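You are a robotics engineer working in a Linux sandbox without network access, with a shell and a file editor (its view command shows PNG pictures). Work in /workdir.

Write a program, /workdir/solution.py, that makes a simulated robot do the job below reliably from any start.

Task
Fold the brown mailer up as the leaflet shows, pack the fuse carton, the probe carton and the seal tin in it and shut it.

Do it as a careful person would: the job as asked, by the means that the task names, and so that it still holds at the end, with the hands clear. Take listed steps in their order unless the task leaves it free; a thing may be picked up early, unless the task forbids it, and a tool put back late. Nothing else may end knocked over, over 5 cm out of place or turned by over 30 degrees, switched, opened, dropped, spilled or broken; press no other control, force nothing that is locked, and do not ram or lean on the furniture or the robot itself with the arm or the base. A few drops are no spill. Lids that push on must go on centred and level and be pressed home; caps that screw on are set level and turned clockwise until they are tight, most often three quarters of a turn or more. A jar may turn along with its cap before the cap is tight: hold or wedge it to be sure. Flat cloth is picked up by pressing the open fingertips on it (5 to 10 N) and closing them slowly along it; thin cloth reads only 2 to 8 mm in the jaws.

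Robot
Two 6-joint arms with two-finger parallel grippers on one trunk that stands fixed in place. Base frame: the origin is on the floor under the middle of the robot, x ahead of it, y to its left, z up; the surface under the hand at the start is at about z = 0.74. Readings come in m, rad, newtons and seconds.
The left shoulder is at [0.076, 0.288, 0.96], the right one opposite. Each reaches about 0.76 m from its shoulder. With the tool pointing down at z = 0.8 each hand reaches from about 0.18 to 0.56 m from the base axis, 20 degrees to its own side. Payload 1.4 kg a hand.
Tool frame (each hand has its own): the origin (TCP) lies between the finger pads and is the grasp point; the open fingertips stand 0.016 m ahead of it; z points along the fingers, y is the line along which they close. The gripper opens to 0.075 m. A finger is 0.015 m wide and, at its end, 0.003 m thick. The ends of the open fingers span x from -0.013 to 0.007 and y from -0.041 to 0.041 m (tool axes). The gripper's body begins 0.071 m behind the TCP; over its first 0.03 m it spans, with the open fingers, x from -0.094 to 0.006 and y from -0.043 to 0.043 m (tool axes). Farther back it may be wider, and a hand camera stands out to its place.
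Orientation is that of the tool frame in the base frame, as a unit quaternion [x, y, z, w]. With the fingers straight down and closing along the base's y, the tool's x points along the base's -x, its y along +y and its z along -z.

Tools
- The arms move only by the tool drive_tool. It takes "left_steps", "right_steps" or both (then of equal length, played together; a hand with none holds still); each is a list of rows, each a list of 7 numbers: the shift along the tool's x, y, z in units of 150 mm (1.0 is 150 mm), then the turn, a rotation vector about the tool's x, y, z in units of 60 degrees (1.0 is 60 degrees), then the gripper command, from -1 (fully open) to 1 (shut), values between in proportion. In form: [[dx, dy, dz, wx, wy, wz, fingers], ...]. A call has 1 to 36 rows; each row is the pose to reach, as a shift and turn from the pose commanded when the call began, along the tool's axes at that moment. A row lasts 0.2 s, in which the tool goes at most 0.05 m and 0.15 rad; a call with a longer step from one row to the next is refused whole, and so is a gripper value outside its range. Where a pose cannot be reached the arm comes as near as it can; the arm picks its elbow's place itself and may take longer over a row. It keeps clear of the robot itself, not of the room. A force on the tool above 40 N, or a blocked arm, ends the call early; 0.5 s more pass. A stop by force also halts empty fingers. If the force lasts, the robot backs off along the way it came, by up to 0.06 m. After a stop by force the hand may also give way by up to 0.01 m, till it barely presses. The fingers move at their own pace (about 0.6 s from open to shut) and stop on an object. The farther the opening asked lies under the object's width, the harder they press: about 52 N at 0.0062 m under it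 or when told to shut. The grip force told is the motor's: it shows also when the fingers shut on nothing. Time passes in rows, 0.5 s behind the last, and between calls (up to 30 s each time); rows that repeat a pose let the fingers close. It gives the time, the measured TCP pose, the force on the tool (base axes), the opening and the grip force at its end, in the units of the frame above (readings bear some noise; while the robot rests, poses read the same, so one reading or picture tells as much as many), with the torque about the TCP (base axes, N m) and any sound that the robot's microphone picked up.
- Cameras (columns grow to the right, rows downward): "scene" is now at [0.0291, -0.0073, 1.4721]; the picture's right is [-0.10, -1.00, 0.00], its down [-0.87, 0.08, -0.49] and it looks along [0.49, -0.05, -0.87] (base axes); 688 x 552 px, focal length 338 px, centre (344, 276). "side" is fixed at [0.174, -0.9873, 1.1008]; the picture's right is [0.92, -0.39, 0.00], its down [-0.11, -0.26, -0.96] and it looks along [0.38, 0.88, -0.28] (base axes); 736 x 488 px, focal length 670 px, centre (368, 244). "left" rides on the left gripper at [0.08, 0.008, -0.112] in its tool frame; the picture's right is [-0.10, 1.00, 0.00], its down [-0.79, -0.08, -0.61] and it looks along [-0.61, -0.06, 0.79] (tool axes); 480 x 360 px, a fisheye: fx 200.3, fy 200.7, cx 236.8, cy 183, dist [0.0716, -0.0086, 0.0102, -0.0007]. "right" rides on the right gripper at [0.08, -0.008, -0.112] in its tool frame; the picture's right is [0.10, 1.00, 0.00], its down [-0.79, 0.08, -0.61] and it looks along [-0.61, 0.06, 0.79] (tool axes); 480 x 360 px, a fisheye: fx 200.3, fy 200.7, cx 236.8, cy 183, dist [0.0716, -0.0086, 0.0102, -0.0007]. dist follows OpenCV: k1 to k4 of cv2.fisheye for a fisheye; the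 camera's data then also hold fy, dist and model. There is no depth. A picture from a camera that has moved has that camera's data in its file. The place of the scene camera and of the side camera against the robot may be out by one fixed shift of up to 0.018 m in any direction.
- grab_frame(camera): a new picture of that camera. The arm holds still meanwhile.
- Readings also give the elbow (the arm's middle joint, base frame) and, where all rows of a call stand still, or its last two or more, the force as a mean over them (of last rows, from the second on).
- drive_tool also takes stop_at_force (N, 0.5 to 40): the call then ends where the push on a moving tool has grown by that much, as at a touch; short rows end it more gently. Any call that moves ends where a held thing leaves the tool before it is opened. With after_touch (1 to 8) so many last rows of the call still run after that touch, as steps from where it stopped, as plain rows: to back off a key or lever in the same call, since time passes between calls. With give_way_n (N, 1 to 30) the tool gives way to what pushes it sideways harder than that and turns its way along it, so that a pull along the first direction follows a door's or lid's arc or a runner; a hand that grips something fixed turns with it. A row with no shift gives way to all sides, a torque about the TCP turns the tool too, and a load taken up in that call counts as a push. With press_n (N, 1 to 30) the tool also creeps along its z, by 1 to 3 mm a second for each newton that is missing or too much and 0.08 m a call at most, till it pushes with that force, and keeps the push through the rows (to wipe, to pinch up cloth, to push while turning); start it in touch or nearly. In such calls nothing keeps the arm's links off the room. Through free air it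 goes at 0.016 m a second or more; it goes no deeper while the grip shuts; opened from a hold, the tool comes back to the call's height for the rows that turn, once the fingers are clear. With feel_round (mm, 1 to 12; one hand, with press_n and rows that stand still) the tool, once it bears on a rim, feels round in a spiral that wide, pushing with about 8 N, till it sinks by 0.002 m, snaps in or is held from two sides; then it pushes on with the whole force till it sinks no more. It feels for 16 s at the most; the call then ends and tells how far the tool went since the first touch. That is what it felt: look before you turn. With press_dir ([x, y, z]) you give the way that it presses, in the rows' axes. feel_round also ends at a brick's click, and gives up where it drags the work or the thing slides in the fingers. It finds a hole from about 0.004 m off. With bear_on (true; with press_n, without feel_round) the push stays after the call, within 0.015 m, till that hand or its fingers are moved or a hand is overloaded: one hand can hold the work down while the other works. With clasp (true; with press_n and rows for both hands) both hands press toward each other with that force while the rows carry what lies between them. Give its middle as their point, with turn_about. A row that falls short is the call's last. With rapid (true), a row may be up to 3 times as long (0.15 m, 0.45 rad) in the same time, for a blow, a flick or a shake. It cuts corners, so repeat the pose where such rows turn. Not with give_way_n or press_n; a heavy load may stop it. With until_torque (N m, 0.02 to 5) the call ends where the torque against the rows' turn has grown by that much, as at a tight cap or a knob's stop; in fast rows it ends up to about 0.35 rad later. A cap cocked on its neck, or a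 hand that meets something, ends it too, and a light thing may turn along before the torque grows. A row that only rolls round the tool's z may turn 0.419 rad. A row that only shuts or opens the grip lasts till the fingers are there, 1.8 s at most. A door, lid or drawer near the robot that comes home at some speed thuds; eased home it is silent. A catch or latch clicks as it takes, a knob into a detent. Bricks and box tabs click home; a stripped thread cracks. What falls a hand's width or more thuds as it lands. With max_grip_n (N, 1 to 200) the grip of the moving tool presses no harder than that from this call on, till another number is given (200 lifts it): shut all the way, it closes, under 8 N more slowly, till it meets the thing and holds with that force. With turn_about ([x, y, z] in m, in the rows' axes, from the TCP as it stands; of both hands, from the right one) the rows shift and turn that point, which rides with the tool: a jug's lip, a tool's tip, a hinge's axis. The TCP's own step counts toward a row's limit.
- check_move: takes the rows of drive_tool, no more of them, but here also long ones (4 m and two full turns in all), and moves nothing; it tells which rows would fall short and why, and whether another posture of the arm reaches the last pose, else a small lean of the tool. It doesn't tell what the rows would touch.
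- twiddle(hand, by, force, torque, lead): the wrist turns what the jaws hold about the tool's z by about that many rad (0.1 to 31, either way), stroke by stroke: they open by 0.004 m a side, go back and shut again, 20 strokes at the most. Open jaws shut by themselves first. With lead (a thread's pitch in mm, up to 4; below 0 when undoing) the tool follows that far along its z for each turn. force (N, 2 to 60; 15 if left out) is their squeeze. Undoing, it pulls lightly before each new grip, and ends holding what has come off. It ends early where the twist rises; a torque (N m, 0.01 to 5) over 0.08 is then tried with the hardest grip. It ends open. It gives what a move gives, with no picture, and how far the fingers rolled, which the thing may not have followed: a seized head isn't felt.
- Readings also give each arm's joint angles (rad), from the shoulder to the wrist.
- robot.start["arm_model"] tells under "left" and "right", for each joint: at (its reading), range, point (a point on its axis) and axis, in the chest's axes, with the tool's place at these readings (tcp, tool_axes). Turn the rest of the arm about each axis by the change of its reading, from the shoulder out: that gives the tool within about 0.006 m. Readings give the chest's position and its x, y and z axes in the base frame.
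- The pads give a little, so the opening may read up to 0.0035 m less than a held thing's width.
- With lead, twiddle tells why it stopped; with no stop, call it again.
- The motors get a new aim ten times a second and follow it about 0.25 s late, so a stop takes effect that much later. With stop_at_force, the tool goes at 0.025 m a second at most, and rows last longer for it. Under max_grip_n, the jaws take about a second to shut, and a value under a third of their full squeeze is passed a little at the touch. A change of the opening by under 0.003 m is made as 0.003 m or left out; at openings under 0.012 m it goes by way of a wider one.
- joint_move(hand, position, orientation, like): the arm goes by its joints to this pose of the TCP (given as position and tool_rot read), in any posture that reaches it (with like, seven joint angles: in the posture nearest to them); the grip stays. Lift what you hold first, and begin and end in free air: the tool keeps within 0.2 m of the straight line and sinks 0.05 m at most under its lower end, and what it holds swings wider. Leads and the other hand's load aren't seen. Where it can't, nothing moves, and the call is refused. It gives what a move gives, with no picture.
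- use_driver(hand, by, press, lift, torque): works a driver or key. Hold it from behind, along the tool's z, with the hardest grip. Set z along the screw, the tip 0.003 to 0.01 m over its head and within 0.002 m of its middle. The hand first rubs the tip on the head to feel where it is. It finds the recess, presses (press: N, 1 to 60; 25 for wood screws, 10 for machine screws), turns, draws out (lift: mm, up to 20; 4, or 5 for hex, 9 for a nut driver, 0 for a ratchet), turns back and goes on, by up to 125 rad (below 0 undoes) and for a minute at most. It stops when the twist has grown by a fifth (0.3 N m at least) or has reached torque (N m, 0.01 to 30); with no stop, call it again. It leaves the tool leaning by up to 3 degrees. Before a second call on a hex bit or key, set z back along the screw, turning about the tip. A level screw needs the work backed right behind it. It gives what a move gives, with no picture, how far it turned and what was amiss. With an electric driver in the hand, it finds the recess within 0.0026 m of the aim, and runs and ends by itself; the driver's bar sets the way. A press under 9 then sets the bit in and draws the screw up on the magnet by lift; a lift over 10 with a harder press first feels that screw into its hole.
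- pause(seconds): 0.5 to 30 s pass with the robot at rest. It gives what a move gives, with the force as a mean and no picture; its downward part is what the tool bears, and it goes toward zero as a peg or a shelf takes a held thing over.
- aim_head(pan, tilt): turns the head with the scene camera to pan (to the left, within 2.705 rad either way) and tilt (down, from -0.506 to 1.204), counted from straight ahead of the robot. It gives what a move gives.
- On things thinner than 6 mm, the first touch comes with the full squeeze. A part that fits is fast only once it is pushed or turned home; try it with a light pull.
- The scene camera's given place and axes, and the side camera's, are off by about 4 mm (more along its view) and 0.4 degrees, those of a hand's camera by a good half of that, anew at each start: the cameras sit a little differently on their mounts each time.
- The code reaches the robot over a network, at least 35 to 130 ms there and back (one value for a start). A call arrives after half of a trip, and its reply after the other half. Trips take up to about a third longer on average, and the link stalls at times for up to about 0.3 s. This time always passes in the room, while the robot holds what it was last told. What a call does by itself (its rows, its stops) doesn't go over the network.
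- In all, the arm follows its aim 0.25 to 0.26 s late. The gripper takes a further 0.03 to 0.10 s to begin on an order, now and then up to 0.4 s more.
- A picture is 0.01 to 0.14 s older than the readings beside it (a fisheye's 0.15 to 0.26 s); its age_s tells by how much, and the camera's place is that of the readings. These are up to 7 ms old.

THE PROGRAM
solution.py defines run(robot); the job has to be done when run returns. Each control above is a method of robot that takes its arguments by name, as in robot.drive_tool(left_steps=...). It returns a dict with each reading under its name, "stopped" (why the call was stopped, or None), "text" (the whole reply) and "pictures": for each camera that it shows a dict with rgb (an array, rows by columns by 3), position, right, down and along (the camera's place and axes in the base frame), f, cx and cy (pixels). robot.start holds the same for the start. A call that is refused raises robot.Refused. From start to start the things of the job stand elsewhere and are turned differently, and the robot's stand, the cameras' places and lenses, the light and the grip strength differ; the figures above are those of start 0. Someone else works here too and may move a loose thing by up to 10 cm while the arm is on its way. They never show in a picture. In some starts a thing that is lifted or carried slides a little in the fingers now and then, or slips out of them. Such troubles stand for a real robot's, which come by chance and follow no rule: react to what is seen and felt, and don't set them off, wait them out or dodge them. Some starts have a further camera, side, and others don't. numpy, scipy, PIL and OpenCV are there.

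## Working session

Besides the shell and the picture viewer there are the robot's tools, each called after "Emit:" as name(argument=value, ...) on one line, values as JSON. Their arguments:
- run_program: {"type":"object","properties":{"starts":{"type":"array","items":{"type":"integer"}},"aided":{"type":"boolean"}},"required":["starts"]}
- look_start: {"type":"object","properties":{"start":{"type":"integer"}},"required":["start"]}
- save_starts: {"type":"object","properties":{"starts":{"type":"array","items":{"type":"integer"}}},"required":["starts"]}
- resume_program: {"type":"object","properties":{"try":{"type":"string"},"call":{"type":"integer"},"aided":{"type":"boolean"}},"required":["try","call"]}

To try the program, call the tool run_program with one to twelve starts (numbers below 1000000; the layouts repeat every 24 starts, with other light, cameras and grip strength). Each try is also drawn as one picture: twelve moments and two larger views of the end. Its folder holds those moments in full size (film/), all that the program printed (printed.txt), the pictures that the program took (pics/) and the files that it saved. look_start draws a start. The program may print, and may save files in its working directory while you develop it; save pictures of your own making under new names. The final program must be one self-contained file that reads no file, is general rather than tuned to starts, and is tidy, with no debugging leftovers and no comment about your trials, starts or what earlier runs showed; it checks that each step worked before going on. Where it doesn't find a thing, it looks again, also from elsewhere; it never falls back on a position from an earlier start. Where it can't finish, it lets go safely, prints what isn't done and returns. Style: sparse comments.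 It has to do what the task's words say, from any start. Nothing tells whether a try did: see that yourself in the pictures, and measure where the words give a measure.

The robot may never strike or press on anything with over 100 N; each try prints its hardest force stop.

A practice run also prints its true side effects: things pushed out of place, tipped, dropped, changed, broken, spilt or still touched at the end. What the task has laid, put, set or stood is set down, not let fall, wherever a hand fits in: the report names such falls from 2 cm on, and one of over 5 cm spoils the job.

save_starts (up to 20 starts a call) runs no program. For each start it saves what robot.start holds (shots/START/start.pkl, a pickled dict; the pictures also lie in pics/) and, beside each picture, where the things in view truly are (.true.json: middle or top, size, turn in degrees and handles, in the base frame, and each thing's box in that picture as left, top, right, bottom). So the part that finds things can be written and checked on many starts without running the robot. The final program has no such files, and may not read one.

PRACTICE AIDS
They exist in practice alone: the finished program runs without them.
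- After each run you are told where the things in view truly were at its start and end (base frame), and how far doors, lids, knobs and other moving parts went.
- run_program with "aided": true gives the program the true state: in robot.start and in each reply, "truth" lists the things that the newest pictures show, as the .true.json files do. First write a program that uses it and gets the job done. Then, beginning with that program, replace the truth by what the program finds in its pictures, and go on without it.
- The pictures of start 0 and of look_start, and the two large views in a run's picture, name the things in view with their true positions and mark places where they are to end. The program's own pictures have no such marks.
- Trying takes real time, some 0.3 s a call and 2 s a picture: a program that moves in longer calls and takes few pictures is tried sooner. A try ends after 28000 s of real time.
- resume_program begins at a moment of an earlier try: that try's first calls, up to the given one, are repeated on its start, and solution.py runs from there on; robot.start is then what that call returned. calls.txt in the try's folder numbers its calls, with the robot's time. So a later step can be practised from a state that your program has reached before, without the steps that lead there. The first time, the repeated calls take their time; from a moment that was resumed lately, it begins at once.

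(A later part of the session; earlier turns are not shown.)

```bash
cd /workdir/dev; wc -l src/*.py *.py; cat harness.py
```

```text
   176 src/a_geom.py
   110 src/b_card.py
   126 src/c_body.py
   194 src/d_vision.py
   275 src/e_motion.py
    61 src/f_eyes.py
   217 src/g_bench.py
   203 src/h_fold.py
    42 env.py
    33 geo.py
    90 harness.py
    16 kin.py
   110 lib0.py
    43 mock.py
    15 mont.py
     7 o_front.py
    10 o_press.py
    15 o_side.py
    71 opt.py
    29 stiff.py
     8 t.py
    23 t_cal.py
    28 t_cal2.py
    26 t_cal3.py
    28 t_fit.py
    14 t_lag.py
    16 t_learn.py
    13 t_outline.py
    16 table.py
  2015 total
# development harness: exec'd by solution.py during experiments
import builtins
exec(open('/workdir/dev/env.py').read())
_out=open('out.txt','w')
def log(*a): builtins.print(*a,file=_out,flush=True)
class Proxy:
    def __init__(s,robot,n=0): s._r=robot; s.start=robot.start; s.n=n; s.Refused=robot.Refused; s.rec=[]; s.truth=robot.start.get('truth'); s.t=robot.start.get('time_s',0)
    def __getattr__(s,k):
        f=getattr(s._r,k)
        def call(**a):
            r=f(**a); s.n+=1; s.t=r.get('time_s',s.t)
            if r.get('truth'): s.truth=r['truth']
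            s.rec.append((s.n,k,a,r))
            if k in('drive_tool','pause'):
                for l in r['text'].split('\n'):
                    if not any(w in l for w in('_position','_rot','_force:','_torque','_width','_joint','_elbow','chest','head pan','time_s','joints allow','mean force','mean torque','stops so far')): log(f'   ![{s.n}]',l[:220])
            return r
        return call
    def save(s): pickle.dump((s.start,s.rec),open('log.pkl','wb'))
import signal,threading
def watchdog(seconds):
    def bark():
        import faulthandler
        log('WATCHDOG'); faulthandler.dump_traceback(file=_out); os._exit(3)
    t=threading.Timer(seconds,bark); t.daemon=True; t.start()
watchdog(float(os.environ.get('DOG',1200)))
def checkpoint(job,name,**extra):
    r=job.robot; job.robot=job.rig.robot=None; pics=job.__dict__.pop('pics',None)
    pickle.dump((r.n,dump_state(job),extra),open(f'cp_{name}.pkl','wb')); job.robot=job.rig.robot=r; job.pics=pics; log(f'== checkpoint {name} call {r.n} t={r.t:.0f}')
def dump_state(o):
    if type(o).__name__ in('Bench','Folder','Job','Rig','Eyes','Arm','Aim','Mailer','Chain','Item'): return ('OBJ',type(o).__name__,{k:dump_state(v) for k,v in vars(o).items() if k not in('rig','left','right','reply') or type(o).__name__ in('Bench','Folder','Job')})
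    if isinstance(o,dict): return {k:dump_state(v) for k,v in o.items()}
    if isinstance(o,list): return [dump_state(v) for v in o]
    return o
def load_state(o):
    if isinstance(o,tuple) and len(o)==3 and isinstance(o[0],str) and o[0]=='OBJ':
        c=globals().get('Job',Folder) if o[1] in('Bench','Folder','Job') else globals()[o[1]];x=c.__new__(c);x.__dict__.update({k:load_state(v) for k,v in o[2].items()});return x
    if isinstance(o,dict): return {k:load_state(v) for k,v in o.items()}
    if isinstance(o,list): return [load_state(v) for v in o]
    return o
def restore(robot,path):
    n,state,extra=pickle.load(open('/workdir/runs/'+path+'.pkl','rb'));job=load_state(state)
    job.robot=job.rig.robot=Proxy(robot,n);job.eyes.rig=job.rig;job.rig.left,job.rig.right=job.rig.arms.values();job.extra=extra;job.__dict__.setdefault('near_edge',200.);return job
def tell(job,tag='',cam='scene',grab=True):
    if grab: job.robot.grab_frame(camera=cam)
    T={t['name']:t for t in job.robot.truth};b=T.get('brown mailer',{})
    log(f'[{job.robot.n}]',tag,'box',[round(1000*v) for v in b.get('centre',[])],b.get('yaw'),b.get('tilt'),' '.join(f"{SHORT[k[13:]]}={t['now']:.0f}" for k,t in T.items() if 'now' in t and abs(t['now'])>.6))
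    return {SHORT[k[13:]]:t['now'] for k,t in T.items() if 'now' in t}
def say(job,arm,tag=''):
    B=inv(job.box.T);R=B[:3,:3]
    log(f'[{job.robot.n}]',tag,arm.name[0],'at',apply(B,arm.spot()),'off',R@(arm.spot()-arm.aim.spot()),'push',R@arm.push(),'felt',-R@arm.felt[:3],'w %.1f'%arm.width)
def _note(job,tag,arm=None,cam=None):
    if arm: say(job,arm,tag); say(job,job.rig.other(arm),'   ')
    tell(job,tag,cam or (arm.name if arm else 'scene'))
Folder.note=_note
_stroke=Bench.stroke
def stance_of(job,R,mirror=1):
    z,x=job.box.T[:3,:3].T@R[:,2],job.box.T[:3,:3].T@R[:,0];c=x-z*x[2]/z[2]
    return tuple(int(round(v)) for v in(np.degrees(np.arctan2(z[1],mirror*z[0])),np.degrees(np.arccos(-z[2])),np.degrees(np.arctan2(c[1],mirror*c[0]))))
def _logged_stroke(job,arm,stations,keys,*a,**k):
    try: return _stroke(job,arm,stations,keys,*a,**k)
    finally:
        if job.last_room[1]>0:
            log('   stroke',arm.name,'room %.0f bend %.0f'%job.last_room,[stance_of(job,R) for R in keys])
            if os.environ.get('SEARCH'): search(job,arm,stations,keys)
def search(job,arm,stations,keys):
    rng=np.random.default_rng(0);idx=np.linspace(0,len(stations)-1,len(keys)).round().astype(int);found=[]
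    def rooms(ks): return [job.room(arm,p(R),th) for (p,th),R in zip(stations,between(ks,len(stations)))]
    log('      nominal',np.array(rooms(keys)))
    for i,R0 in zip(idx,keys):
        c=[]
        for _ in range(1500):
            R=job.axes(1,(rng.uniform(-180,180),75*rng.random()**.7,rng.uniform(-180,180)))[0];r=job.room(arm,stations[i][0](R),stations[i][1])
            c.append((min(r,16)-.03*gap(pose(R=R),pose(R=R0))[1],round(r),stance_of(job,R)))
        log('      key',i,[x[1:] for x in sorted(c,reverse=True)[:4]])
Bench.stroke=_logged_stroke
def compare(job,tag=''):
    T={t['name']:t for t in job.robot.truth};tr={SHORT[k[13:]]:t['now'] for k,t in T.items() if 'now' in t};b=job.box
    log(f'[{job.robot.n}] fit {tag} m={b.match:.2f} n={sum(b.seen.values()):.0f}',b.T[:3,3],'%.1f'%yaw_of(b.T),'| true',[round(1000*v) for v in T.get('brown mailer',{}).get('centre',[])],T.get('brown mailer',{}).get('yaw'),' '.join(f'{k}={b.angles[k]:.0f}~{b.doubt[k]:.0f}({tr.get(k,np.nan):.0f})' for k in b.doubt))
    for p in job.pics: cv2.imwrite(f'fit_{job.robot.n}_{p.name}.png',overlay(p,b,2 if p.name!='scene' else 2)[...,::-1])
_look=Bench.look
def _logged_look(job,*a,**k):
    b=_look(job,*a,**k)
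    if job.robot.truth: compare(job)
    return b
Bench.look=_logged_look

def stand23(job):
    u,v=vec(cosd(-109),sind(-109),0),vec(.946*sind(25),-.326*sind(25),cosd(25))
    job.fixtures=balls([vec(652,-291,873)+a*u+b*v for a in np.linspace(-205,205,15) for b in np.linspace(-140,140,10)],18)
```

Emit:
resume_program(try="027_start23", call=226, aided=true)

```text
start 23: the program ran to its end; ended at 600 s after 36 calls; force stops 0; side effects: spares box right side is still touched; spares box right inner is still touched; spares box left back ear is still touched; picture: runs/034_start23/film.png
truly, at the start (base frame, m): brown mailer middle [0.431, 0.051, 0.741], turned 2.0 degrees; fuse carton middle [0.232, 0.382, 0.748], turned 14.0 degrees; brown mailer inside top [0.431, 0.055, 0.743], turned 2.0 degrees; probe carton middle [0.26, 0.316, 0.75], turned -177.0 degrees; seal tin middle [0.248, -0.416, 0.748], turned -86.0 degrees; brown mailer left front ear middle [0.311, -0.047, 0.741], turned to -0.0 degrees (shut 90.0, open 0.0); brown mailer left lid wing middle [0.313, 0.237, 0.741], turned to 0.0 degrees (shut 90.0, open 0.0); brown mailer left back ear middle [0.305, 0.141, 0.741], turned to 0.0 degrees (shut 90.0, open 0.0); brown mailer left wall top middle [0.261, 0.046, 0.741], turned to 0.0 degrees (shut 90.0, open 0.0); brown mailer left inner wall middle [0.224, 0.045, 0.741], turned to 0.0 degrees (shut 90.0, open 0.0); brown mailer left outer wall middle [0.298, 0.047, 0.741], turned to 0.0 degrees (shut 90.0, open 0.0); brown mailer lid middle [0.425, 0.24, 0.741], turned to -0.0 degrees (shut 90.0, open 0.0); brown mailer front wall middle [0.433, -0.045, 0.741], turned to 0.0 degrees (shut 90.0, open 0.0); brown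 mailer back wall middle [0.428, 0.146, 0.741], turned to -0.0 degrees (shut 90.0, open 0.0); brown mailer tuck flap middle [0.423, 0.33, 0.741], turned to -0.0 degrees (shut 90.0, open 0.0); brown mailer right lid wing middle [0.538, 0.244, 0.741], turned to 0.0 degrees (shut 90.0, open 0.0)
truly, at the end (base frame, m): brown mailer middle [0.422, -0.023, 0.769], turned -95.0 degrees; fuse carton middle [0.232, 0.382, 0.748], turned 14.0 degrees; brown mailer inside top [0.426, -0.023, 0.77], turned -95.0 degrees; probe carton middle [0.26, 0.316, 0.75], turned -177.0 degrees; seal tin middle [0.248, -0.416, 0.748], turned -86.0 degrees; brown mailer right wall top middle [0.419, -0.113, 0.845], turned to 69.8 degrees (shut 90.0, open 0.0); brown mailer right inner wall middle [0.417, -0.11, 0.813], turned to 106.6 degrees (shut 90.0, open 0.0); brown mailer right outer wall middle [0.416, -0.118, 0.811], turned to 89.7 degrees (shut 90.0, open 0.0); brown mailer left back ear middle [0.484, 0.093, 0.791], turned to 32.2 degrees (shut 90.0, open 0.0); brown mailer right front ear middle [0.381, -0.112, 0.812], turned to 89.5 degrees (shut 90.0, open 0.0); brown mailer left outer wall middle [0.432, 0.109, 0.758], turned to 0.4 degrees (shut 90.0, open 0.0); brown mailer left front ear middle [0.396, 0.076, 0.797], turned to 90.9 degrees (shut 90.0, open 0.0); brown mailer left wall top middle [0.435, 0.146, 0.756], turned to 0.9 degrees (shut 90.0, open 0.0); brown mailer left lid wing middle [0.516, 0.092, 0.883], turned to 0.0 degrees (shut 90.0, open 0.0); brown mailer left inner wall middle [0.438, 0.182, 0.754], turned to 0.7 degrees (shut 90.0, open 0.0); brown mailer right lid wing middle [0.498, -0.132, 0.9], turned to 0.0 degrees (shut 90.0, open 0.0)
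truly, parts that move: brown mailer left front ear turns from 90 (shut) to 0 (open) degrees: -0 at the start, -0 to 99.6 on the way, 90.9 at the end; brown mailer left lid wing turns from 90 (shut) to 0 (open) degrees: 0 at the start, 0 to 0 on the way, 0 at the end; brown mailer left back ear turns from 90 (shut) to 0 (open) degrees: 0 at the start, 0 to 84.3 on the way, 32.2 at the end; brown mailer left wall top turns from 90 (shut) to 0 (open) degrees: 0 at the start, 0 to 0.9 on the way, 0.9 at the end; brown mailer left inner wall turns from 90 (shut) to 0 (open) degrees: 0 at the start, 0 to 0.7 on the way, 0.7 at the end; brown mailer left outer wall turns from 90 (shut) to 0 (open) degrees: 0 at the start, 0 to 8.4 on the way, 0.4 at the end; brown mailer lid turns from 90 (shut) to 0 (open) degrees: -0 at the start, -0.8 to 0.9 on the way, -0.8 at the end; brown mailer front wall turns from 90 (shut) to 0 (open) degrees: 0 at the start, 0 to 89.9 on the way, 89.9 at the end
```

```bash
cd /workdir; cat runs/034_start23/out.txt | grep -v "\]     [lr] at"
```

```text
[230] on ears l at [-93.4   2.7  67.2] off [ 1.3 -0.7 -0.9] push [-0.9 -0.7 -6.4] felt [ 0.  -0.8 -7.2] w 53.2
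[231] on ears box [444, -3, 741] -90.0 0 back_ear-=83 front_ear-=98 inner+=16 top+=1 back=75 front=86 lid=1
[232] ears held l at [-92.3  -0.   59.5] off [2.3 0.  0.9] push [ -0.8  -0.7 -11.9] felt [  0.1   0.2 -12.3] w 21.6
[233] ears held box [444, -3, 741] -90.0 0 back_ear-=82 front_ear-=98 inner+=16 top+=1 back=85 front=90
== checkpoint ears call 233 t=560
   stroke right room 13 bend 39 [(156, 48, -89), (129, 31, -90), (137, 23, -90), (92, 27, -90)]
[236] roll r at [51.  -4.8 75.4] off [ 3.   0.2 -3.5] push [ 0.4 -1.1 -0.9] felt [ 0.2 -0.3 -2.9] w 73.0
[237] roll box [444, -3, 741] -90.0 0 top+=46 inner+=42 back_ear-=82 outer+=90 front_ear-=98 front_ear+=91 back_ear+=90
[238] roll r at [68.9 -5.4 36. ] off [-1.1 -0.4 -0.3] push [ 0.1  0.3 -1.7] felt [0.5 0.6 0.1] w 31.6
[239] roll box [444, -3, 741] -90.0 0 outer+=89 inner+=56 top+=92 front_ear+=90 back_ear-=82 back_ear+=89 front_ear-=98 front=90
[240] roll r at [82.9 -5.4 35.8] off [-8.  -0.4  5.1] push [ 1.9 -0.5  2.6] felt [-4.1  3.7 -4.5] w 19.4
[241] roll box [444, -3, 743] -90.0 1 inner+=68 outer+=89 top+=94 front_ear+=90 back_ear-=84 back_ear+=90 front_ear-=100 outer-=1 front=90
[242] squeezed r at [82.9 -5.2 35.9] off [-8.  -0.2  5.2] push [ 1.9 -0.6  2.5] felt [-4.1  3.2 -4.6] w 19.2
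[243] squeezed box [444, -3, 743] -90.0 1 inner+=70 outer+=89 top+=93 front_ear+=90 back_ear-=84 back_ear+=90 front_ear-=100 outer-=1 front=90
== checkpoint squeezed call 243 t=578
[244] eased r at [82.9 -5.1 36. ] off [-8.  -0.1  5.3] push [ 1.9 -0.6  2.5] felt [-3.9  3.2 -4.5] w 19.0
[245] eased box [444, -3, 743] -90.0 1 inner+=71 outer+=89 top+=92 front_ear+=90 back_ear-=84 back_ear+=90 front_ear-=100 outer-=1 front=90
[247] dragged r at [88.6  2.8 29.6] off [ 0.3  1.4 -2.1] push [  0.6  -2.4 -17.3] felt [ -0.8   1.4 -22.2] w 22.2
[248] dragged box [444, -3, 741] -90.0 0 inner+=73 outer+=89 front_ear+=90 top+=91 back_ear-=83 back_ear+=89 front_ear-=98 outer-=1 front=90
[250] let go r at [89.8  3.4 28.6] off [ 1.2  0.2 -1.3] push [ 0.5 -1.9  2.3] felt [-0.7  0.8 -2.2] w 19.4
[251] let go box [444, -3, 741] -90.0 0 inner+=84 outer+=89 front_ear+=90 top+=83 back_ear-=83 back_ear+=90 front_ear-=99 outer-=1 front=90
== checkpoint letgo call 251 t=588
[252] above r at [91.  -1.5 75.2] off [ 1.2 -4.9 -9.9] push [ 0.5 -1.2  3.4] felt [-0.   0.2  4.3] w 13.2
[253] above box [441, -7, 756] -92.0 8 top+=78 inner+=92 outer+=89 front_ear+=90 back_ear-=82 front_ear-=99 back_ear+=89 outer-=8 back=83
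[254] pressed r at [ 93.9 -10.3  50.5] off [  5.7 -13.7 -21.6] push [ 1.9 -4.4 -0.4] felt [-1.  -0.9 -4.7] w 12.8
[255] pressed box [436, -5, 742] -94.0 0 top+=77 inner+=94 outer+=90 front_ear+=90 back_ear-=71 front_ear-=93 back_ear+=90 outer-=1
[256] pressed r at [ 94.8 -12.2  49.4] off [  6.6 -15.6 -22.7] push [  2.3  -5.2 -10.2] felt [ -0.5  -1.2 -17.2] w 12.4
[257] pressed box [436, -5, 741] -94.0 0 top+=76 inner+=96 outer+=90 front_ear+=90 back_ear-=70 front_ear-=93 back_ear+=90 outer-=1
   ![258] stopped in row 6 (right hand): the arm was blocked; the commanded pose is now the measured one
[259] pressed r at [92.5 -8.  50.5] off [0. 0. 0.] push [ 0.3 -0.9  0.4] felt [-0.5  0.  -1.4] w 10.6
[260] pressed box [440, -2, 742] -94.0 1 top+=71 inner+=103 outer+=90 front_ear+=90 back_ear-=70 front_ear-=93 back_ear+=90
[261] end r at [110.4 -23.6  82.1] off [ 18.  -15.7 -18.4] push [-2.3  1.6  1.3] felt [-0.7 -0.4  1.5] w 10.0
[262] end box [422, -23, 769] -95.0 5 top+=70 inner+=107 outer+=90 back_ear-=32 front_ear+=90 back_ear+=90 front_ear-=91 top-=1 inner-=1
```

```bash
cd /workdir/dev; cat src/a_geom.py src/b_card.py src/c_body.py
```

```text
from functools import partial
from itertools import product

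import cv2
import numpy as np
from scipy.linalg import block_diag
from scipy.spatial import ConvexHull
from scipy.spatial.transform import Rotation

# Lengths are in mm, angles in degrees (joint angles in rad), forces in N.
BENCH = 740.0
HANDS = ("left", "right")
EX, EY, EZ = np.eye(3)


def sind(a):
    return np.sin(np.radians(a))


def cosd(a):
    return np.cos(np.radians(a))


def wrap(a, period=360.0):
    return (a + period / 2) % period - period / 2


def vec(*v):
    return np.array(v, float)


def unit(v):
    v = np.asarray(v, float)
    return v / np.linalg.norm(v)


def cross(a, b):
    return np.array([a[1] * b[2] - a[2] * b[1], a[2] * b[0] - a[0] * b[2], a[0] * b[1] - a[1] * b[0]])


def expm(v):
    return cv2.Rodrigues(np.asarray(v, float))[0]


def logm(R):
    v = vec(R[2, 1] - R[1, 2], R[0, 2] - R[2, 0], R[1, 0] - R[0, 1]) / 2
    s, c = np.linalg.norm(v), (np.trace(R) - 1) / 2
    if s < 1e-4:
        return v if c > 0 else Rotation.from_matrix(R).as_rotvec()
    return v * np.arctan2(s, c) / s


def rot(axis, angle):
    return expm(unit(axis) * np.radians(angle))


def pose(p=(0, 0, 0), R=None):
    T = np.eye(4)
    T[:3, 3] = p
    if R is not None:
        T[:3, :3] = R
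    return T


def inv(T):
    return pose(-T[:3, :3].T @ T[:3, 3], T[:3, :3].T)


def apply(T, P):
    return np.asarray(P, float) @ T[:3, :3].T + T[:3, 3]


def turn_about(point, axis, angle):
    R = rot(axis, angle)
    return pose(point - R @ point, R)


def flat_pose(x, y, yaw, z=BENCH):
    return pose((x, y, z), rot(EZ, yaw))


def yaw_of(T):
    return np.degrees(np.arctan2(T[1, 0], T[0, 0]))


def axes(z, x):
    """Tool axes with the fingers along z and the camera as near to the x side as can be."""
    z = unit(z)
    x = unit(np.asarray(x, float) - z * (z @ np.asarray(x, float)))
    return np.column_stack([x, cross(z, x), z])


def blend(A, B, t):
    R = A[:3, :3] @ expm(t * logm(A[:3, :3].T @ B[:3, :3]))
    return pose(A[:3, 3] + t * (B[:3, 3] - A[:3, 3]), R)


def gap(A, B):
    return np.linalg.norm(A[:3, 3] - B[:3, 3]), np.degrees(np.linalg.norm(logm(A[:3, :3].T @ B[:3, :3])))


def resample(points, step):
    points = np.asarray(points, float)
    out = []
    for a, b in zip(points, np.roll(points, -1, axis=0)):
        n = max(1, int(round(np.linalg.norm(b - a) / step)))
        out += [a + (b - a) * i / n for i in range(n)]
    return np.array(out)


class Chain:
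    """Kinematics of one arm."""

    USED = [0, 1, 3, 4, 5, 6]
    WRIST = vec(-44, 0, -166)

    def __init__(self, model, chest):
        chest = np.array(chest)
        self.at = np.array(model["at"])[self.USED]
        self.points = (np.array(model["point"])[self.USED] + chest) * 1000
        self.axes = np.array([unit(model["axis"][i]) for i in self.USED])
        self.low, self.high = np.array(model["range"])[self.USED].T
        R = Rotation.from_matrix(np.array(model["tool_axes"]).T).as_matrix()
        self.tool = pose((np.array(model["tcp"]) + chest) * 1000, R)
        self.side = -np.sign(self.axes[0, 2])

    def links(self, q):
        R, t = np.eye(3), np.zeros(3)
        points, dirs = np.empty((6, 3)), np.empty((6, 3))
        for i in range(6):
            a, p = R @ self.axes[i], R @ self.points[i] + t
            points[i], dirs[i] = p, a
            Q = expm(a * (q[i] - self.at[i]))
            R, t = Q @ R, Q @ (t - p) + p
        return pose(t, R) @ self.tool, points, dirs

    def fk(self, q):
        return self.links(q)[0]

    def jacobian(self, q, point=(0, 0, 0)):
        """The tool's pose and the Jacobian of a point given in the tool's frame."""
        T, points, dirs = self.links(q)
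        return T, np.vstack([cross(dirs.T, (apply(T, point) - points).T), dirs.T])

    def rough_ik(self, T):
        """Closed-form joint angles for the nominal arm, or None beyond its reach."""
        wrist = apply(T, self.WRIST) - self.points[0]
        pan = np.arctan2(wrist[1], wrist[0])
        out, normal = vec(np.cos(pan), np.sin(pan), 0), vec(-np.sin(pan), np.cos(pan), 0)
        z = T[:3, 2]
        pitch = np.arctan2(z @ out, z[2]) % (2 * np.pi)
        r = wrist @ out - 20 - 74 * np.sin(pitch)
        h = wrist[2] - 41 - 74 * np.cos(pitch)
        upper, fore = 264.0, 252.2
        c = (r * r + h * h - upper ** 2 - fore ** 2) / (2 * upper * fore)
        if abs(c) > 0.985:
            return None
        bend = np.arccos(c)
        lean = np.arctan2(r, h) - np.arctan2(fore * np.sin(bend), upper + fore * c)
        yaw_axis = out * -np.cos(pitch) + EZ * np.sin(pitch)
        roll = np.arctan2(T[:3, 1] @ yaw_axis, -T[:3, 0] @ yaw_axis)
        return vec(-self.side * pan, lean, bend + 0.2402, pitch - lean - bend - 0.2402,
                   np.pi / 2 + self.side * np.arcsin(np.clip(z @ normal, -1, 1)), -self.side * roll)

    def slack(self, q):
        return np.degrees(min((q - self.low).min(), (self.high - q).min()))

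    def ik(self, T):
        q = self.rough_ik(T)
        if q is None:
            return None
        now, J = self.jacobian(q)
        e = np.r_[T[:3, 3] - now[:3, 3], logm(T[:3, :3] @ now[:3, :3].T)]
        scale = vec(1, 1, 1, 200, 200, 200)
        J = J * scale[:, None]
        return q + J.T @ np.linalg.solve(J @ J.T + 30 * np.eye(6), e * scale)


# The mailer's frame: origin under the middle of its floor, x toward its right wall, y toward its lid.
HALF = 1.5
FLOOR_X, FLOOR_Y, WALL = 98.4, 61.5, 68.0
EAR_X, LID_X, LID_Y, TUCK_Y = 95.0, 87.0, 129.4, 249.1
TOP_X, INNER_X, EDGE_X, TUCK_END = 166.4, 173.2, 240.2, 313.0
SIDE = {1: "+", -1: "-"}


def both_sides(half):
    return half + [(-x, y) for x, y in half[::-1]]


def make_panels():
    """name: (parent, point on the crease, outward direction, outline)"""
    notch = [(10, -129.3), (8.7, -124.3), (5, -120.6), (1, -119.4)]
    tuck = [(83, TUCK_Y), (83, 295), (81, 303), (76, 309.5), (67, TUCK_END)]
    panels = {
        "floor": (None, (0, 0), (0, 0), both_sides([(FLOOR_X, -FLOOR_Y), (FLOOR_X, FLOOR_Y)])),
        "front": ("floor", (0, -FLOOR_Y), (0, -1), both_sides([(EAR_X, -FLOOR_Y), (EAR_X, -129.3)] + notch)),
        "back": ("floor", (0, FLOOR_Y), (0, 1), both_sides([(EAR_X, FLOOR_Y), (EAR_X, LID_Y)])),
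        "lid": ("back", (0, LID_Y), (0, 1), both_sides([(LID_X, LID_Y), (LID_X, TUCK_Y)])),
        "tuck": ("lid", (0, TUCK_Y), (0, 1), both_sides(tuck)),
    }
    ear = [(EAR_X, 64.5), (149, 64.5), (153, 68), (153, 113), (131, 125.5), (EAR_X, 128)]
    wing = [(LID_X, 132), (100, 136), (115, 145), (135, 166), (147, 187), (147, 225), (LID_X, 244)]
    outer = [(FLOOR_X, -62.5), (TOP_X, -62.5), (TOP_X, 62.5), (FLOOR_X, 62.5)]
    top = [(TOP_X, -58.5), (INNER_X, -58.5), (INNER_X, 58.5), (TOP_X, 58.5)]
    inner = [(INNER_X, 58.5), (EDGE_X, 56), (EDGE_X, 44), (242.7, 43), (242.7, 21), (EDGE_X, 20)]
    inner = inner + [(x, -y) for x, y in inner[::-1]]
    for s, tag in ((1, "+"), (-1, "-")):
        for name, parent, x, outline in (
            ("front_ear", "front", EAR_X, [(x, -y) for x, y in ear]),
            ("back_ear", "back", EAR_X, ear),
            ("wing", "lid", LID_X, wing),
            ("outer", "floor", FLOOR_X, outer),
            ("top", "outer" + tag, TOP_X, top),
            ("inner", "top" + tag, INNER_X, inner),
        ):
            panels[name + tag] = (parent, (s * x, 0), (s, 0), [(s * u, v) for u, v in outline])
    return panels


PANELS = make_panels()
CREASES = [name for name in PANELS if name != "floor"]


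def crease_line(name):
    _, point, out, _ = PANELS[name]
    return vec(*point, HALF), cross(vec(*out, 0), EZ)


def crease_length(name):
    return np.ptp(np.array(PANELS[name][3]) @ crease_line(name)[1][:2])


def lineage(name):
    return [] if name == "floor" else lineage(PANELS[name][0]) + [name]


def offspring(name):
    return [other for other in CREASES if name in lineage(other)]


class Mailer:
    """Where the mailer is and how far each crease is folded."""

    def __init__(self, T, angles=None):
        self.T = T.copy()
        self.angles = dict.fromkeys(CREASES, 0.0) | (angles or {})

    def but(self, angles=None, T=None):
        return Mailer(self.T if T is None else T, self.angles | (angles or {}))

    def frames(self):
        frames = {"floor": self.T}
        for name in CREASES:
            frames[name] = frames[PANELS[name][0]] @ turn_about(*crease_line(name), self.angles[name])
        return frames

    def at(self, x, y, z=0.0):
        return apply(self.T, (x, y, z))

    def on(self, panel, x, y, z=0.0):
        """Where a point of the flat blank is now."""
        return apply(self.frames()[panel], (x, y, z))

    def dir(self, x, y, z=0.0):
        return self.T[:3, :3] @ vec(x, y, z)


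def make_rims(step):
    """Points along each panel's rim with their tangents and outward normals, in the flat blank."""
    rims = {}
    for name, (_, _, _, outline) in PANELS.items():
        outline = np.array(outline, float)
        if cv2.contourArea(outline.astype(np.float32), True) < 0:
            outline = outline[::-1]
        rows = []
        for a, b in zip(outline, np.roll(outline, -1, axis=0)):
            length = np.linalg.norm(b - a)
            n, t = int(round(length / step)), (b - a) / length
            rows += [[*(a + (b - a) * (i + 0.5) / n), HALF, *t, 0, t[1], -t[0], 0] for i in range(n)]
        ring = resample(outline, 12)
        rims[name] = (np.array(rows), np.column_stack([ring, np.full(len(ring), HALF)]))
    return rims


RIMS = make_rims(5.0)


def block(xs, ys, zs):
    return np.array([(x, y, z) for x in xs for y in ys for z in zs], float)


def rod(a, b, radius):
    along = unit(b - a)
    u = unit(cross(along, EX if abs(along[0]) < 0.8 else EY))
    ring = [radius * (cosd(t) * u + sind(t) * cross(along, u)) for t in range(0, 360, 45)]
    return np.array([end + r for end in (a, b) for r in ring])


def faces(piece):
    return np.unique(np.round(ConvexHull(piece).equations, 4), axis=0)


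def edge_points(piece, count):
    i, j = np.triu_indices(len(piece), 1)
    return np.vstack([piece] + [piece[i] + t * (piece[j] - piece[i]) for t in np.linspace(0, 1, count + 2)[1:-1]])


# Convex pieces of a gripper in its tool frame; the finger is the +y one, shut.
FINGER = np.vstack([block((-11, 6), (0, 3), [16]), block((-94, 6), (2, 23), [-58]), block((-94, 6), (2, 23), [-72])])
PALM = [block((-94, 6), (-43, 43), (-72, -100)), block((66, 105), (-22, 22), (-105, -142))]
FINGER_FACES, PALM_FACES = faces(FINGER), [faces(piece) for piece in PALM]
PLATE = block((-300, 140), (-420, 420), (800, 890))


def hand_pieces(width):
    finger = FINGER + (0, width / 2, 0)
    return [finger, finger * (1, -1, 1)] + PALM


def limbs(T, points, dirs):
    """The rest of an arm as capsules: two ends and a radius each."""
    _, shoulder, elbow, wrist, side_motor, roll = points
    up = cross(dirs[2], unit(wrist - elbow))
    up *= np.sign(up @ (elbow - shoulder))
    inward = dirs[4] * np.sign(dirs[4] @ (roll - side_motor))
    return [
        (*apply(T, [(-15, 0, -140), (80, 0, -125)]), 11),
        (*apply(T, [(-44, 0, -115), (-44, 0, -175)]), 36),
        (side_motor + 25 * inward, side_motor - 25 * inward, 40),
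        (wrist - 20 * dirs[3], wrist + 20 * dirs[3], 42),
        (wrist, side_motor, 36),
        (elbow + 55 * up, wrist, 38),
        (elbow + 55 * up, elbow, 54),
        (shoulder, elbow, 42),
    ]


def from_segment(P, a, b):
    t = np.clip((P - a) @ (b - a) / ((b - a) @ (b - a)), 0, 1)
    return np.sqrt(np.sum((P - a - t[:, None] * (b - a)) ** 2, axis=1))


def balls(points, radius):
    return np.column_stack([points, np.full(len(points), radius)])


class Shape:
    """The room that an arm takes up in one posture."""

    def __init__(self, chain, q, width):
        self.T, points, dirs = chain.links(q)
        self.width, self.limbs = width, limbs(self.T, points, dirs)

    def pieces(self):
        hand = [apply(self.T, piece) for piece in hand_pieces(self.width)]
        return hand + [rod(a - 0.6 * r * unit(b - a), b + 0.6 * r * unit(b - a), r) for a, b, r in self.limbs]

    def balls(self, hand_count=3):
        hand = np.vstack([edge_points(piece, hand_count) for piece in hand_pieces(self.width)])
        hand = hand[np.unique(np.round(hand / 10), axis=0, return_index=True)[1]]
        rest = [balls(np.linspace(a, b, 2 + int(np.linalg.norm(b - a) / 20)), r) for a, b, r in self.limbs]
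        return np.vstack([balls(apply(self.T, hand), 0)] + rest)

    def from_balls(self, things):
        if not len(things):
            return np.inf
        P, radius = things[:, :3], things[:, 3]
        least = min((from_segment(P, a, b) - radius).min() - r for a, b, r in self.limbs)
        local = (P - self.T[:3, 3]) @ self.T[:3, :3]
        near = np.sum((local - (0, 0, -65)) ** 2, axis=1) < (190 + radius) ** 2
        if near.any():
            local, radius = local[near], radius[near]
            tests = [(local, planes) for planes in PALM_FACES]
            tests += [(local * (1, s, 1) - (0, self.width / 2, 0), FINGER_FACES) for s in (1, -1)]
            least = min([least] + [((Q @ planes[:, :3].T + planes[:, 3]).max(1) - radius).min() for Q, planes in tests])
        return least

    def from_furniture(self, tips=True):
        """Distance from the bench top and from the plate that the arms stand on."""
        hand = np.vstack(hand_pieces(self.width))
        hand = apply(self.T, hand if tips else hand[hand[:, 2] < 0])
        ends = np.array([(*p, r) for a, b, r in self.limbs[:-2] for p in (a, b)])
        things = np.vstack([balls(hand, 0), ends])
        outside = np.maximum(things[:, :3] - PLATE.max(0), PLATE.min(0) - things[:, :3])
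        plate = np.linalg.norm(np.maximum(outside, 0), axis=1) - 15
        return (np.minimum(plate, things[:, 2] - BENCH) - things[:, 3]).min()


def make_skins(step):
    skins = {}
    for name, (_, _, _, outline) in PANELS.items():
        outline = np.array(outline, np.float32)
        (x0, y0), (x1, y1) = outline.min(0), outline.max(0)
        grid = [(x, y) for x in np.arange(x0, x1, step) for y in np.arange(y0, y1, step)]
        inside = [p for p in grid if cv2.pointPolygonTest(outline, tuple(map(float, p)), True) > step / 2]
        flat = np.vstack([resample(outline, step / 2)] + inside)
        skins[name] = np.column_stack([flat, np.full(len(flat), HALF)])
    return skins


SKINS = make_skins(12.0)
PRESS_SPOTS = [(name, vec(x, y, 2 * HALF)) for name, (_, _, _, outline) in PANELS.items()
               for x in range(-210, 211, 35) for y in range(-105, 300, 35)
               if cv2.pointPolygonTest(np.array(outline, np.float32), (x, y), True) > 18]


def card_balls(box, touched=(), lying=True):
    """The mailer as balls; panels that the hand may touch count as farther off than they are."""
    parts = [balls(apply(F, SKINS[name]), -14.0 if name in touched else HALF) for name, F in box.frames().items()]
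    things = np.vstack(parts)
    return things if lying else things[things[:, 2] > BENCH + 6]
```

```bash
cd /workdir/dev; cat src/e_motion.py src/f_eyes.py
```

```text
STIFFNESS = 1000 * vec(75, 75, 75, 12, 11.5, 10.5)
FRICTION = np.radians([0.15, 0.42, 0.38, 0.33, 0.28, 0.25])
FLEX = np.radians([0.06, 0.06, 0.06, 0.3, 0.3, 0.3]) / 1000
MASSES, USUAL_WEIGHT = vec(1.2, 0.9, 0.45, 0.4, 0.9), vec(0, 9300, 5100, 400, 0, 0)
TIP = vec(-3, 0, 16)
OPEN = 75.0
ROW = 0.2


class Failed(Exception):
    pass


class Aim:
    """Where a tool should truly be, its opening, and the force it should exert at a point of it."""

    def __init__(self, T, width, force=(0, 0, 0), point=TIP, torque=(0, 0, 0)):
        self.T, self.width = T, width
        self.force, self.point, self.torque = vec(*force), vec(*point), vec(*torque)

    def but(self, **changes):
        return Aim(**(vars(self) | changes))

    def shifted(self, by):
        return self.but(T=pose(by) @ self.T)

    def spot(self):
        return apply(self.T, self.point)

    def toward(self, other, t):
        R = blend(self.T, other.T, t)[:3, :3]
        a, b = apply(self.T, other.point), other.spot()
        mixed = {k: (1 - t) * vars(self)[k] + t * vars(other)[k] for k in ("width", "force", "point", "torque")}
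        return Aim(pose(a + t * (b - a) - R @ other.point, R), **mixed)


def aim_at(place, R, width, point=TIP, force=(0, 0, 0)):
    return Aim(pose(place - R @ vec(*point), R), width, force, point)


class Arm:
    """One arm, with what separates its readings and commands from where it truly is."""

    def __init__(self, name, start):
        self.name = name
        self.chain = Chain(start["arm_model"][name], start["chest position"])
        self.side = self.chain.side
        self.offset, self.lead = np.zeros(6), np.zeros(6)
        self.read(start)
        self.commanded = self.chain.fk(self.read_q)
        self.aim = Aim(self.T, self.width)
        self.mount = inv(self.commanded) @ Picture(name, start["pictures"][name]).T

    def read(self, reply):
        def value(key):
            return np.array(reply.get(f"{self.name}_mean {key}", reply[f"{self.name}_{key}"]))

        self.read_q = self.chain.ik(pose(1000 * value("position"), Rotation.from_quat(value("tool_rot")).as_matrix()))
        if self.read_q is None:
            self.read_q = value("joint angles")[Chain.USED]
        self.width, self.squeeze = 1000 * float(value("width")), float(value("gripper_force"))
        self.felt = np.r_[value("force"), 1000 * value("torque")]

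    def error(self, q, load):
        T, points, dirs = self.chain.links(q)
        centres = np.vstack([(points[1:3] + points[2:4]) / 2, points[4:], apply(T, (-35, 0, -90))])
        moments = MASSES * (centres - points[:, None]).transpose(2, 0, 1) * np.triu(np.ones((6, 5)), -1)
        weight = 9.81 * (dirs[:, 1] * moments[0].sum(1) - dirs[:, 0] * moments[1].sum(1))
        return self.offset + FLEX * (weight - USUAL_WEIGHT - load)

    def load(self):
        """The joint torques with which the arm pushes on things."""
        q = self.chain.ik(self.commanded)
        return np.zeros(6) if q is None else STIFFNESS * (q - self.lead - self.read_q)

    @property
    def q(self):
        return self.read_q + self.error(self.read_q, self.load())

    @property
    def T(self):
        return self.chain.fk(self.q)

    def spot(self, point=None):
        return apply(self.T, self.aim.point if point is None else point)

    def push(self):
        """The force that the fingertips exert."""
        J = self.chain.jacobian(self.q, self.aim.point)[1][:3]
        return np.linalg.lstsq(J.T / FRICTION[:, None] / STIFFNESS[:, None], self.load() / FRICTION / STIFFNESS, None)[0]

    def shape(self):
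        return Shape(self.chain, self.q, self.width)

    def resync(self):
        load = -self.chain.jacobian(self.read_q)[1].T @ self.felt
        self.commanded, self.lead = self.chain.fk(self.read_q + load / STIFFNESS), np.zeros(6)
        self.aim = Aim(self.T, self.aim.width, point=self.aim.point)

    def commands(self, aims):
        """For each aim, the lead that overcomes the joints' friction and the pose to command."""
        out, lead, before = [], self.lead, self.chain.ik(self.aim.T)
        for aim in aims:
            q = self.chain.ik(aim.T)
            if q is None:
                raise Failed(f"a place is out of the {self.name} arm's reach")
            if before is not None:
                lead = np.clip(lead + 1.5 * (q - before), -FRICTION, FRICTION)
            load = self.chain.jacobian(q, aim.point)[1].T @ np.r_[aim.force, aim.torque]
            before, q = q, q - self.error(q, load) + load / STIFFNESS + lead
            out.append((aim, lead, self.chain.fk(np.clip(q, self.chain.low + 0.01, self.chain.high - 0.01))))
        return out

    def timed(self, way, speed, spin):
        """The aims from the present one on, the share of the time at which each is due, and the rows needed."""
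        aims = [self.aim] + list(way)
        cost = [0.0]
        for a, b in zip(aims, aims[1:]):
            d, turn = gap(a.T, b.T)
            push = np.linalg.norm(a.force - b.force)
            cost.append(cost[-1] + max(d / speed, turn / spin, push / 12, abs(a.width - b.width) / 120, 0.01) / ROW)
        return aims, np.array(cost) / cost[-1], cost[-1]


def along(aims, marks, t):
    i = int(np.clip(np.searchsorted(marks, t) - 1, 0, len(aims) - 2))
    return aims[i].toward(aims[i + 1], (t - marks[i]) / (marks[i + 1] - marks[i]))


def find_path(start, goal, free, low, high):
    """Joint postures from start to goal with free straight ways between them (RRT-Connect)."""
    weight = vec(450, 450, 300, 260, 200, 130)
    rng = np.random.default_rng(0)

    def advance(a, b):
        n = 1 + int(np.linalg.norm((b - a) * weight) / 14)
        for i in range(1, n + 1):
            if not free(a + (b - a) * i / n):
                return a + (b - a) * max(i - 2, 0) / n, False
        return b, True

    if advance(start, goal)[1]:
        return [start, goal]
    trees = [([start], [None]), ([goal], [None])]

    def grow(tree, q):
        i = int(np.argmin(np.linalg.norm((np.array(tree[0]) - q) * weight, axis=1)))
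        end, arrived = advance(tree[0][i], q)
        tree[0].append(end)
        tree[1].append(i)
        return end, arrived

    def branch(tree, i):
        return [] if i is None else branch(tree, tree[1][i]) + [tree[0][i]]

    for k in range(400):
        spread = vec(0.5, 0.35, 0.35, 0.5, 0.5, 0.6) * (0.5 + k / 200)
        q = start + (goal - start) * rng.random() + spread * (rng.standard_normal(6) - vec(0, 0.7, 0.3, 0, 0, 0))
        end, _ = grow(trees[k % 2], np.clip(q, low, high))
        if grow(trees[1 - k % 2], end)[1]:
            break
    else:
        return None
    path = branch(trees[0], len(trees[0][0]) - 1) + branch(trees[1], len(trees[1][0]) - 1)[-2::-1]
    for _ in range(25):
        if len(path) < 3:
            break
        i, j = np.sort(rng.choice(len(path) - 1, 2, replace=False))
        a, b = (path[k] + (path[k + 1] - path[k]) * rng.random() for k in (i, j))
        if advance(a, b)[1]:
            path = path[:i + 1] + [a, b] + path[j + 1:]
    return path


class Rig:
    """Moves the two arms."""

    def __init__(self, robot):
        self.robot = robot
        self.arms = {name: Arm(name, robot.start) for name in HANDS}
        self.left, self.right = self.arms.values()

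    def other(self, arm):
        return self.right if arm is self.left else self.left

    def take(self, reply):
        self.reply = reply
        for arm in self.arms.values():
            arm.read(reply)
        return reply

    def move(self, ways, speed=150.0, spin=36.0, still=1, **options):
        """Leads each arm through its aims; tells whether the move ran to its end."""
        timed = {arm: arm.timed(way, speed, spin) for arm, way in ways.items()}
        pace = np.ones(int(np.ceil(max(rows for _, _, rows in timed.values()))))
        times = np.cumsum(np.r_[0.4, pace, 0.4, 0.15] if speed > 60 else pace)
        plan = {}
        for arm, (aims, marks, _) in timed.items():
            shares = (times / times[-1]) if len(aims) == 2 or len(ways) == 1 else None
            if shares is None:
                shares = np.interp(times / times[-1], np.linspace(0, 1, len(marks)), marks)
            plan[arm] = arm.commands([along(aims, marks, t) for t in shares])
        last, steps = {arm: arm.commanded for arm in plan}, {arm: [] for arm in plan}
        for i in range(len(times)):
            jumps = [gap(last[arm], plan[arm][i][2]) for arm in plan]
            n = max(int(max(d / 48, turn / 8.3)) + 1 for d, turn in jumps)
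            for arm in plan:
                aim, lead, T = plan[arm][i]
                steps[arm] += [(aim, lead, blend(last[arm], T, (k + 1) / n)) for k in range(n)]
                last[arm] = T
        for arm in plan:
            steps[arm] += steps[arm][-1:] * still
        total = max(map(len, steps.values()))
        for first in np.array_split(np.arange(total), int(np.ceil(total / 36))):
            if not self.drive({arm: [steps[arm][i] for i in first] for arm in plan}, options):
                return False
        return True

    def drive(self, steps, options):
        rows = {}
        for arm, own in steps.items():
            relative = [(inv(arm.commanded) @ T, aim.width) for aim, _, T in own]
            rows[arm.name + "_steps"] = [
                [*map(float, T[:3, 3] / 150), *map(float, logm(T[:3, :3]) * 3 / np.pi),
                 float(np.clip(1 - 2 * width / OPEN, -1, 1))] for T, width in relative]
        reply = self.take(self.robot.drive_tool(**rows, **options))
        whole = not reply["stopped"] and "out of reach" not in reply["text"]
        if not whole:
            self.take(self.robot.pause(seconds=0.8))
        for arm, own in steps.items():
            arm.aim, arm.lead, arm.commanded = own[-1]
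            if not whole:
                arm.resync()
        return whole

    def route(self, arm, goal, things, margin=15.0):
        """Aims that lead to the goal clear of the furniture, the other arm and the given balls."""
        chain, width = arm.chain, max(arm.aim.width, goal.width)
        partner = self.other(arm).shape().balls() + (0, 0, 0, 15)
        things = np.vstack([things, partner])

        def room(q):
            shape = Shape(chain, q, width)
            return min(shape.from_furniture(), shape.from_balls(things))

        start, end = chain.ik(arm.aim.T), chain.ik(goal.T)
        if start is None or end is None or chain.slack(end) < 0:
            return None
        ends = [(chain.fk(q), min(room(q), margin) - 1.5) for q in (start, end)]

        def free(q):
            T = chain.fk(q)
            need = min([margin] + [least + 0.15 * gap(T, near)[0] for near, least in ends])
            return room(q) > need

        low, high = chain.low + 0.06, chain.high - 0.06
        low[[2, 4]], high[4] = (0.55, 0.3), np.pi - 0.3
        path = find_path(start, end, free, low, high)
        if path is None:
            return None
        postures = [a + (b - a) * t for a, b in zip(path, path[1:])
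                    for t in np.linspace(0, 1, 2 + int(np.abs(b - a).max() / 0.03))[1:]]
        widths = np.linspace(arm.aim.width, goal.width, len(postures) + 1)[1:]
        return [Aim(chain.fk(q), w) for q, w in zip(postures[:-1], widths)] + [goal]

    def travel(self, arm, goal, things, margin=15.0):
        for _ in range(3):
            way = self.route(arm, goal, things, margin) or self.route(arm, goal, things, margin / 3)
            if way is None:
                break
            if self.move({arm: way}, speed=220, spin=40):
                return
        raise Failed(f"the {arm.name} arm finds no free way")


class Eyes:
    """Takes pictures, and learns from them how far the joints' readings and the cameras' places are off."""

    def __init__(self, rig):
        self.rig = rig
        arm = np.r_[np.radians([1.2, 1.0, 1.2, 2.5, 2.5, 3.0]), 2.5, 2.5, 2.5, 0.004, 0.004, 0.004]
        self.errors = np.zeros(30)
        self.cov = np.diag(np.r_[arm, arm, 10, 10, 10, 0.007, 0.007, 0.007] ** 2)

    def picture(self, name, data=None):
        pic = Picture(name, data or self.rig.robot.grab_frame(camera=name)["pictures"][name])
        pic.given = pic.T.copy()
        self.place(pic)
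        for arm in self.rig.arms.values():
            pieces = arm.shape().pieces()
            pic.hide(pieces[:3] if arm.name == name else pieces, 3 if name in (arm.name, "scene") else 5)
        pic.hide([PLATE], 3)
        return pic

    def place(self, pic):
        pic.gain = np.zeros((6, 30))
        if pic.name == "scene":
            R = pic.given[:3, :3]
            pic.T = pose(pic.given[:3, 3] + self.errors[24:27], R @ expm(self.errors[27:]))
            pic.gain[:, 24:] = block_diag(np.eye(3), R)
            pic.spread = np.diag(vec(0.3, 0.3, 0.3, 0.0004, 0.0004, 0.0004) ** 2)
            return
        arm, k = self.rig.arms[pic.name], 12 * HANDS.index(pic.name)
        q = arm.chain.ik(pic.given @ inv(arm.mount))
        q = arm.read_q if q is None else q
        T, J = arm.chain.jacobian(q + arm.error(q, arm.load()), arm.mount[:3, 3])
        pic.T = T @ arm.mount @ pose(self.errors[k + 6:k + 9], expm(self.errors[k + 9:k + 12]))
        pic.gain[:, k:k + 12] = np.hstack([J, block_diag(pic.T[:3, :3], pic.T[:3, :3])])

    def learn(self, pics, box, shift=15.0):
        """Fits the flat blank in pictures taken at one moment and refines the calibration by it."""
        A = np.vstack([pic.gain for pic in pics])
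        S = A @ self.cov @ A.T + 2 * block_diag(*[pic.spread for pic in pics])
        wide = np.sqrt(S.diagonal().reshape(-1, 6)[:, 3:].max()) > 0.02
        fitted = fit_mailer(pics, box, shift, reach=(25, 20, 14, 10, 7, 5, 3, 3, 2)[0 if wide else 3:], spread=S)
        good = [pic for pic in pics if pic.match > 0.8]
        if len(good) < len(pics):
            for pic in good:
                self.place(pic)
            return self.learn(good, box, shift) if good else None
        K = self.cov @ A.T @ np.linalg.inv(S)
        self.errors = self.errors + K @ fitted.camera_shift
        self.cov = self.cov - K @ (S - fitted.camera_cov) @ K.T
        for k, arm in enumerate(self.rig.arms.values()):
            before = arm.T
            arm.offset = self.errors[12 * k:12 * k + 6]
            arm.aim = arm.aim.but(T=arm.T @ inv(before) @ arm.aim.T)
        return fitted

    def doubt(self, arm, q):
        """How far off the fingertips may be in this posture, in mm."""
        k = 12 * HANDS.index(arm.name)
        J = arm.chain.jacobian(q, TIP)[1][:3]
        return np.sqrt(np.trace(J @ self.cov[k:k + 6, k:k + 6] @ J.T))
```

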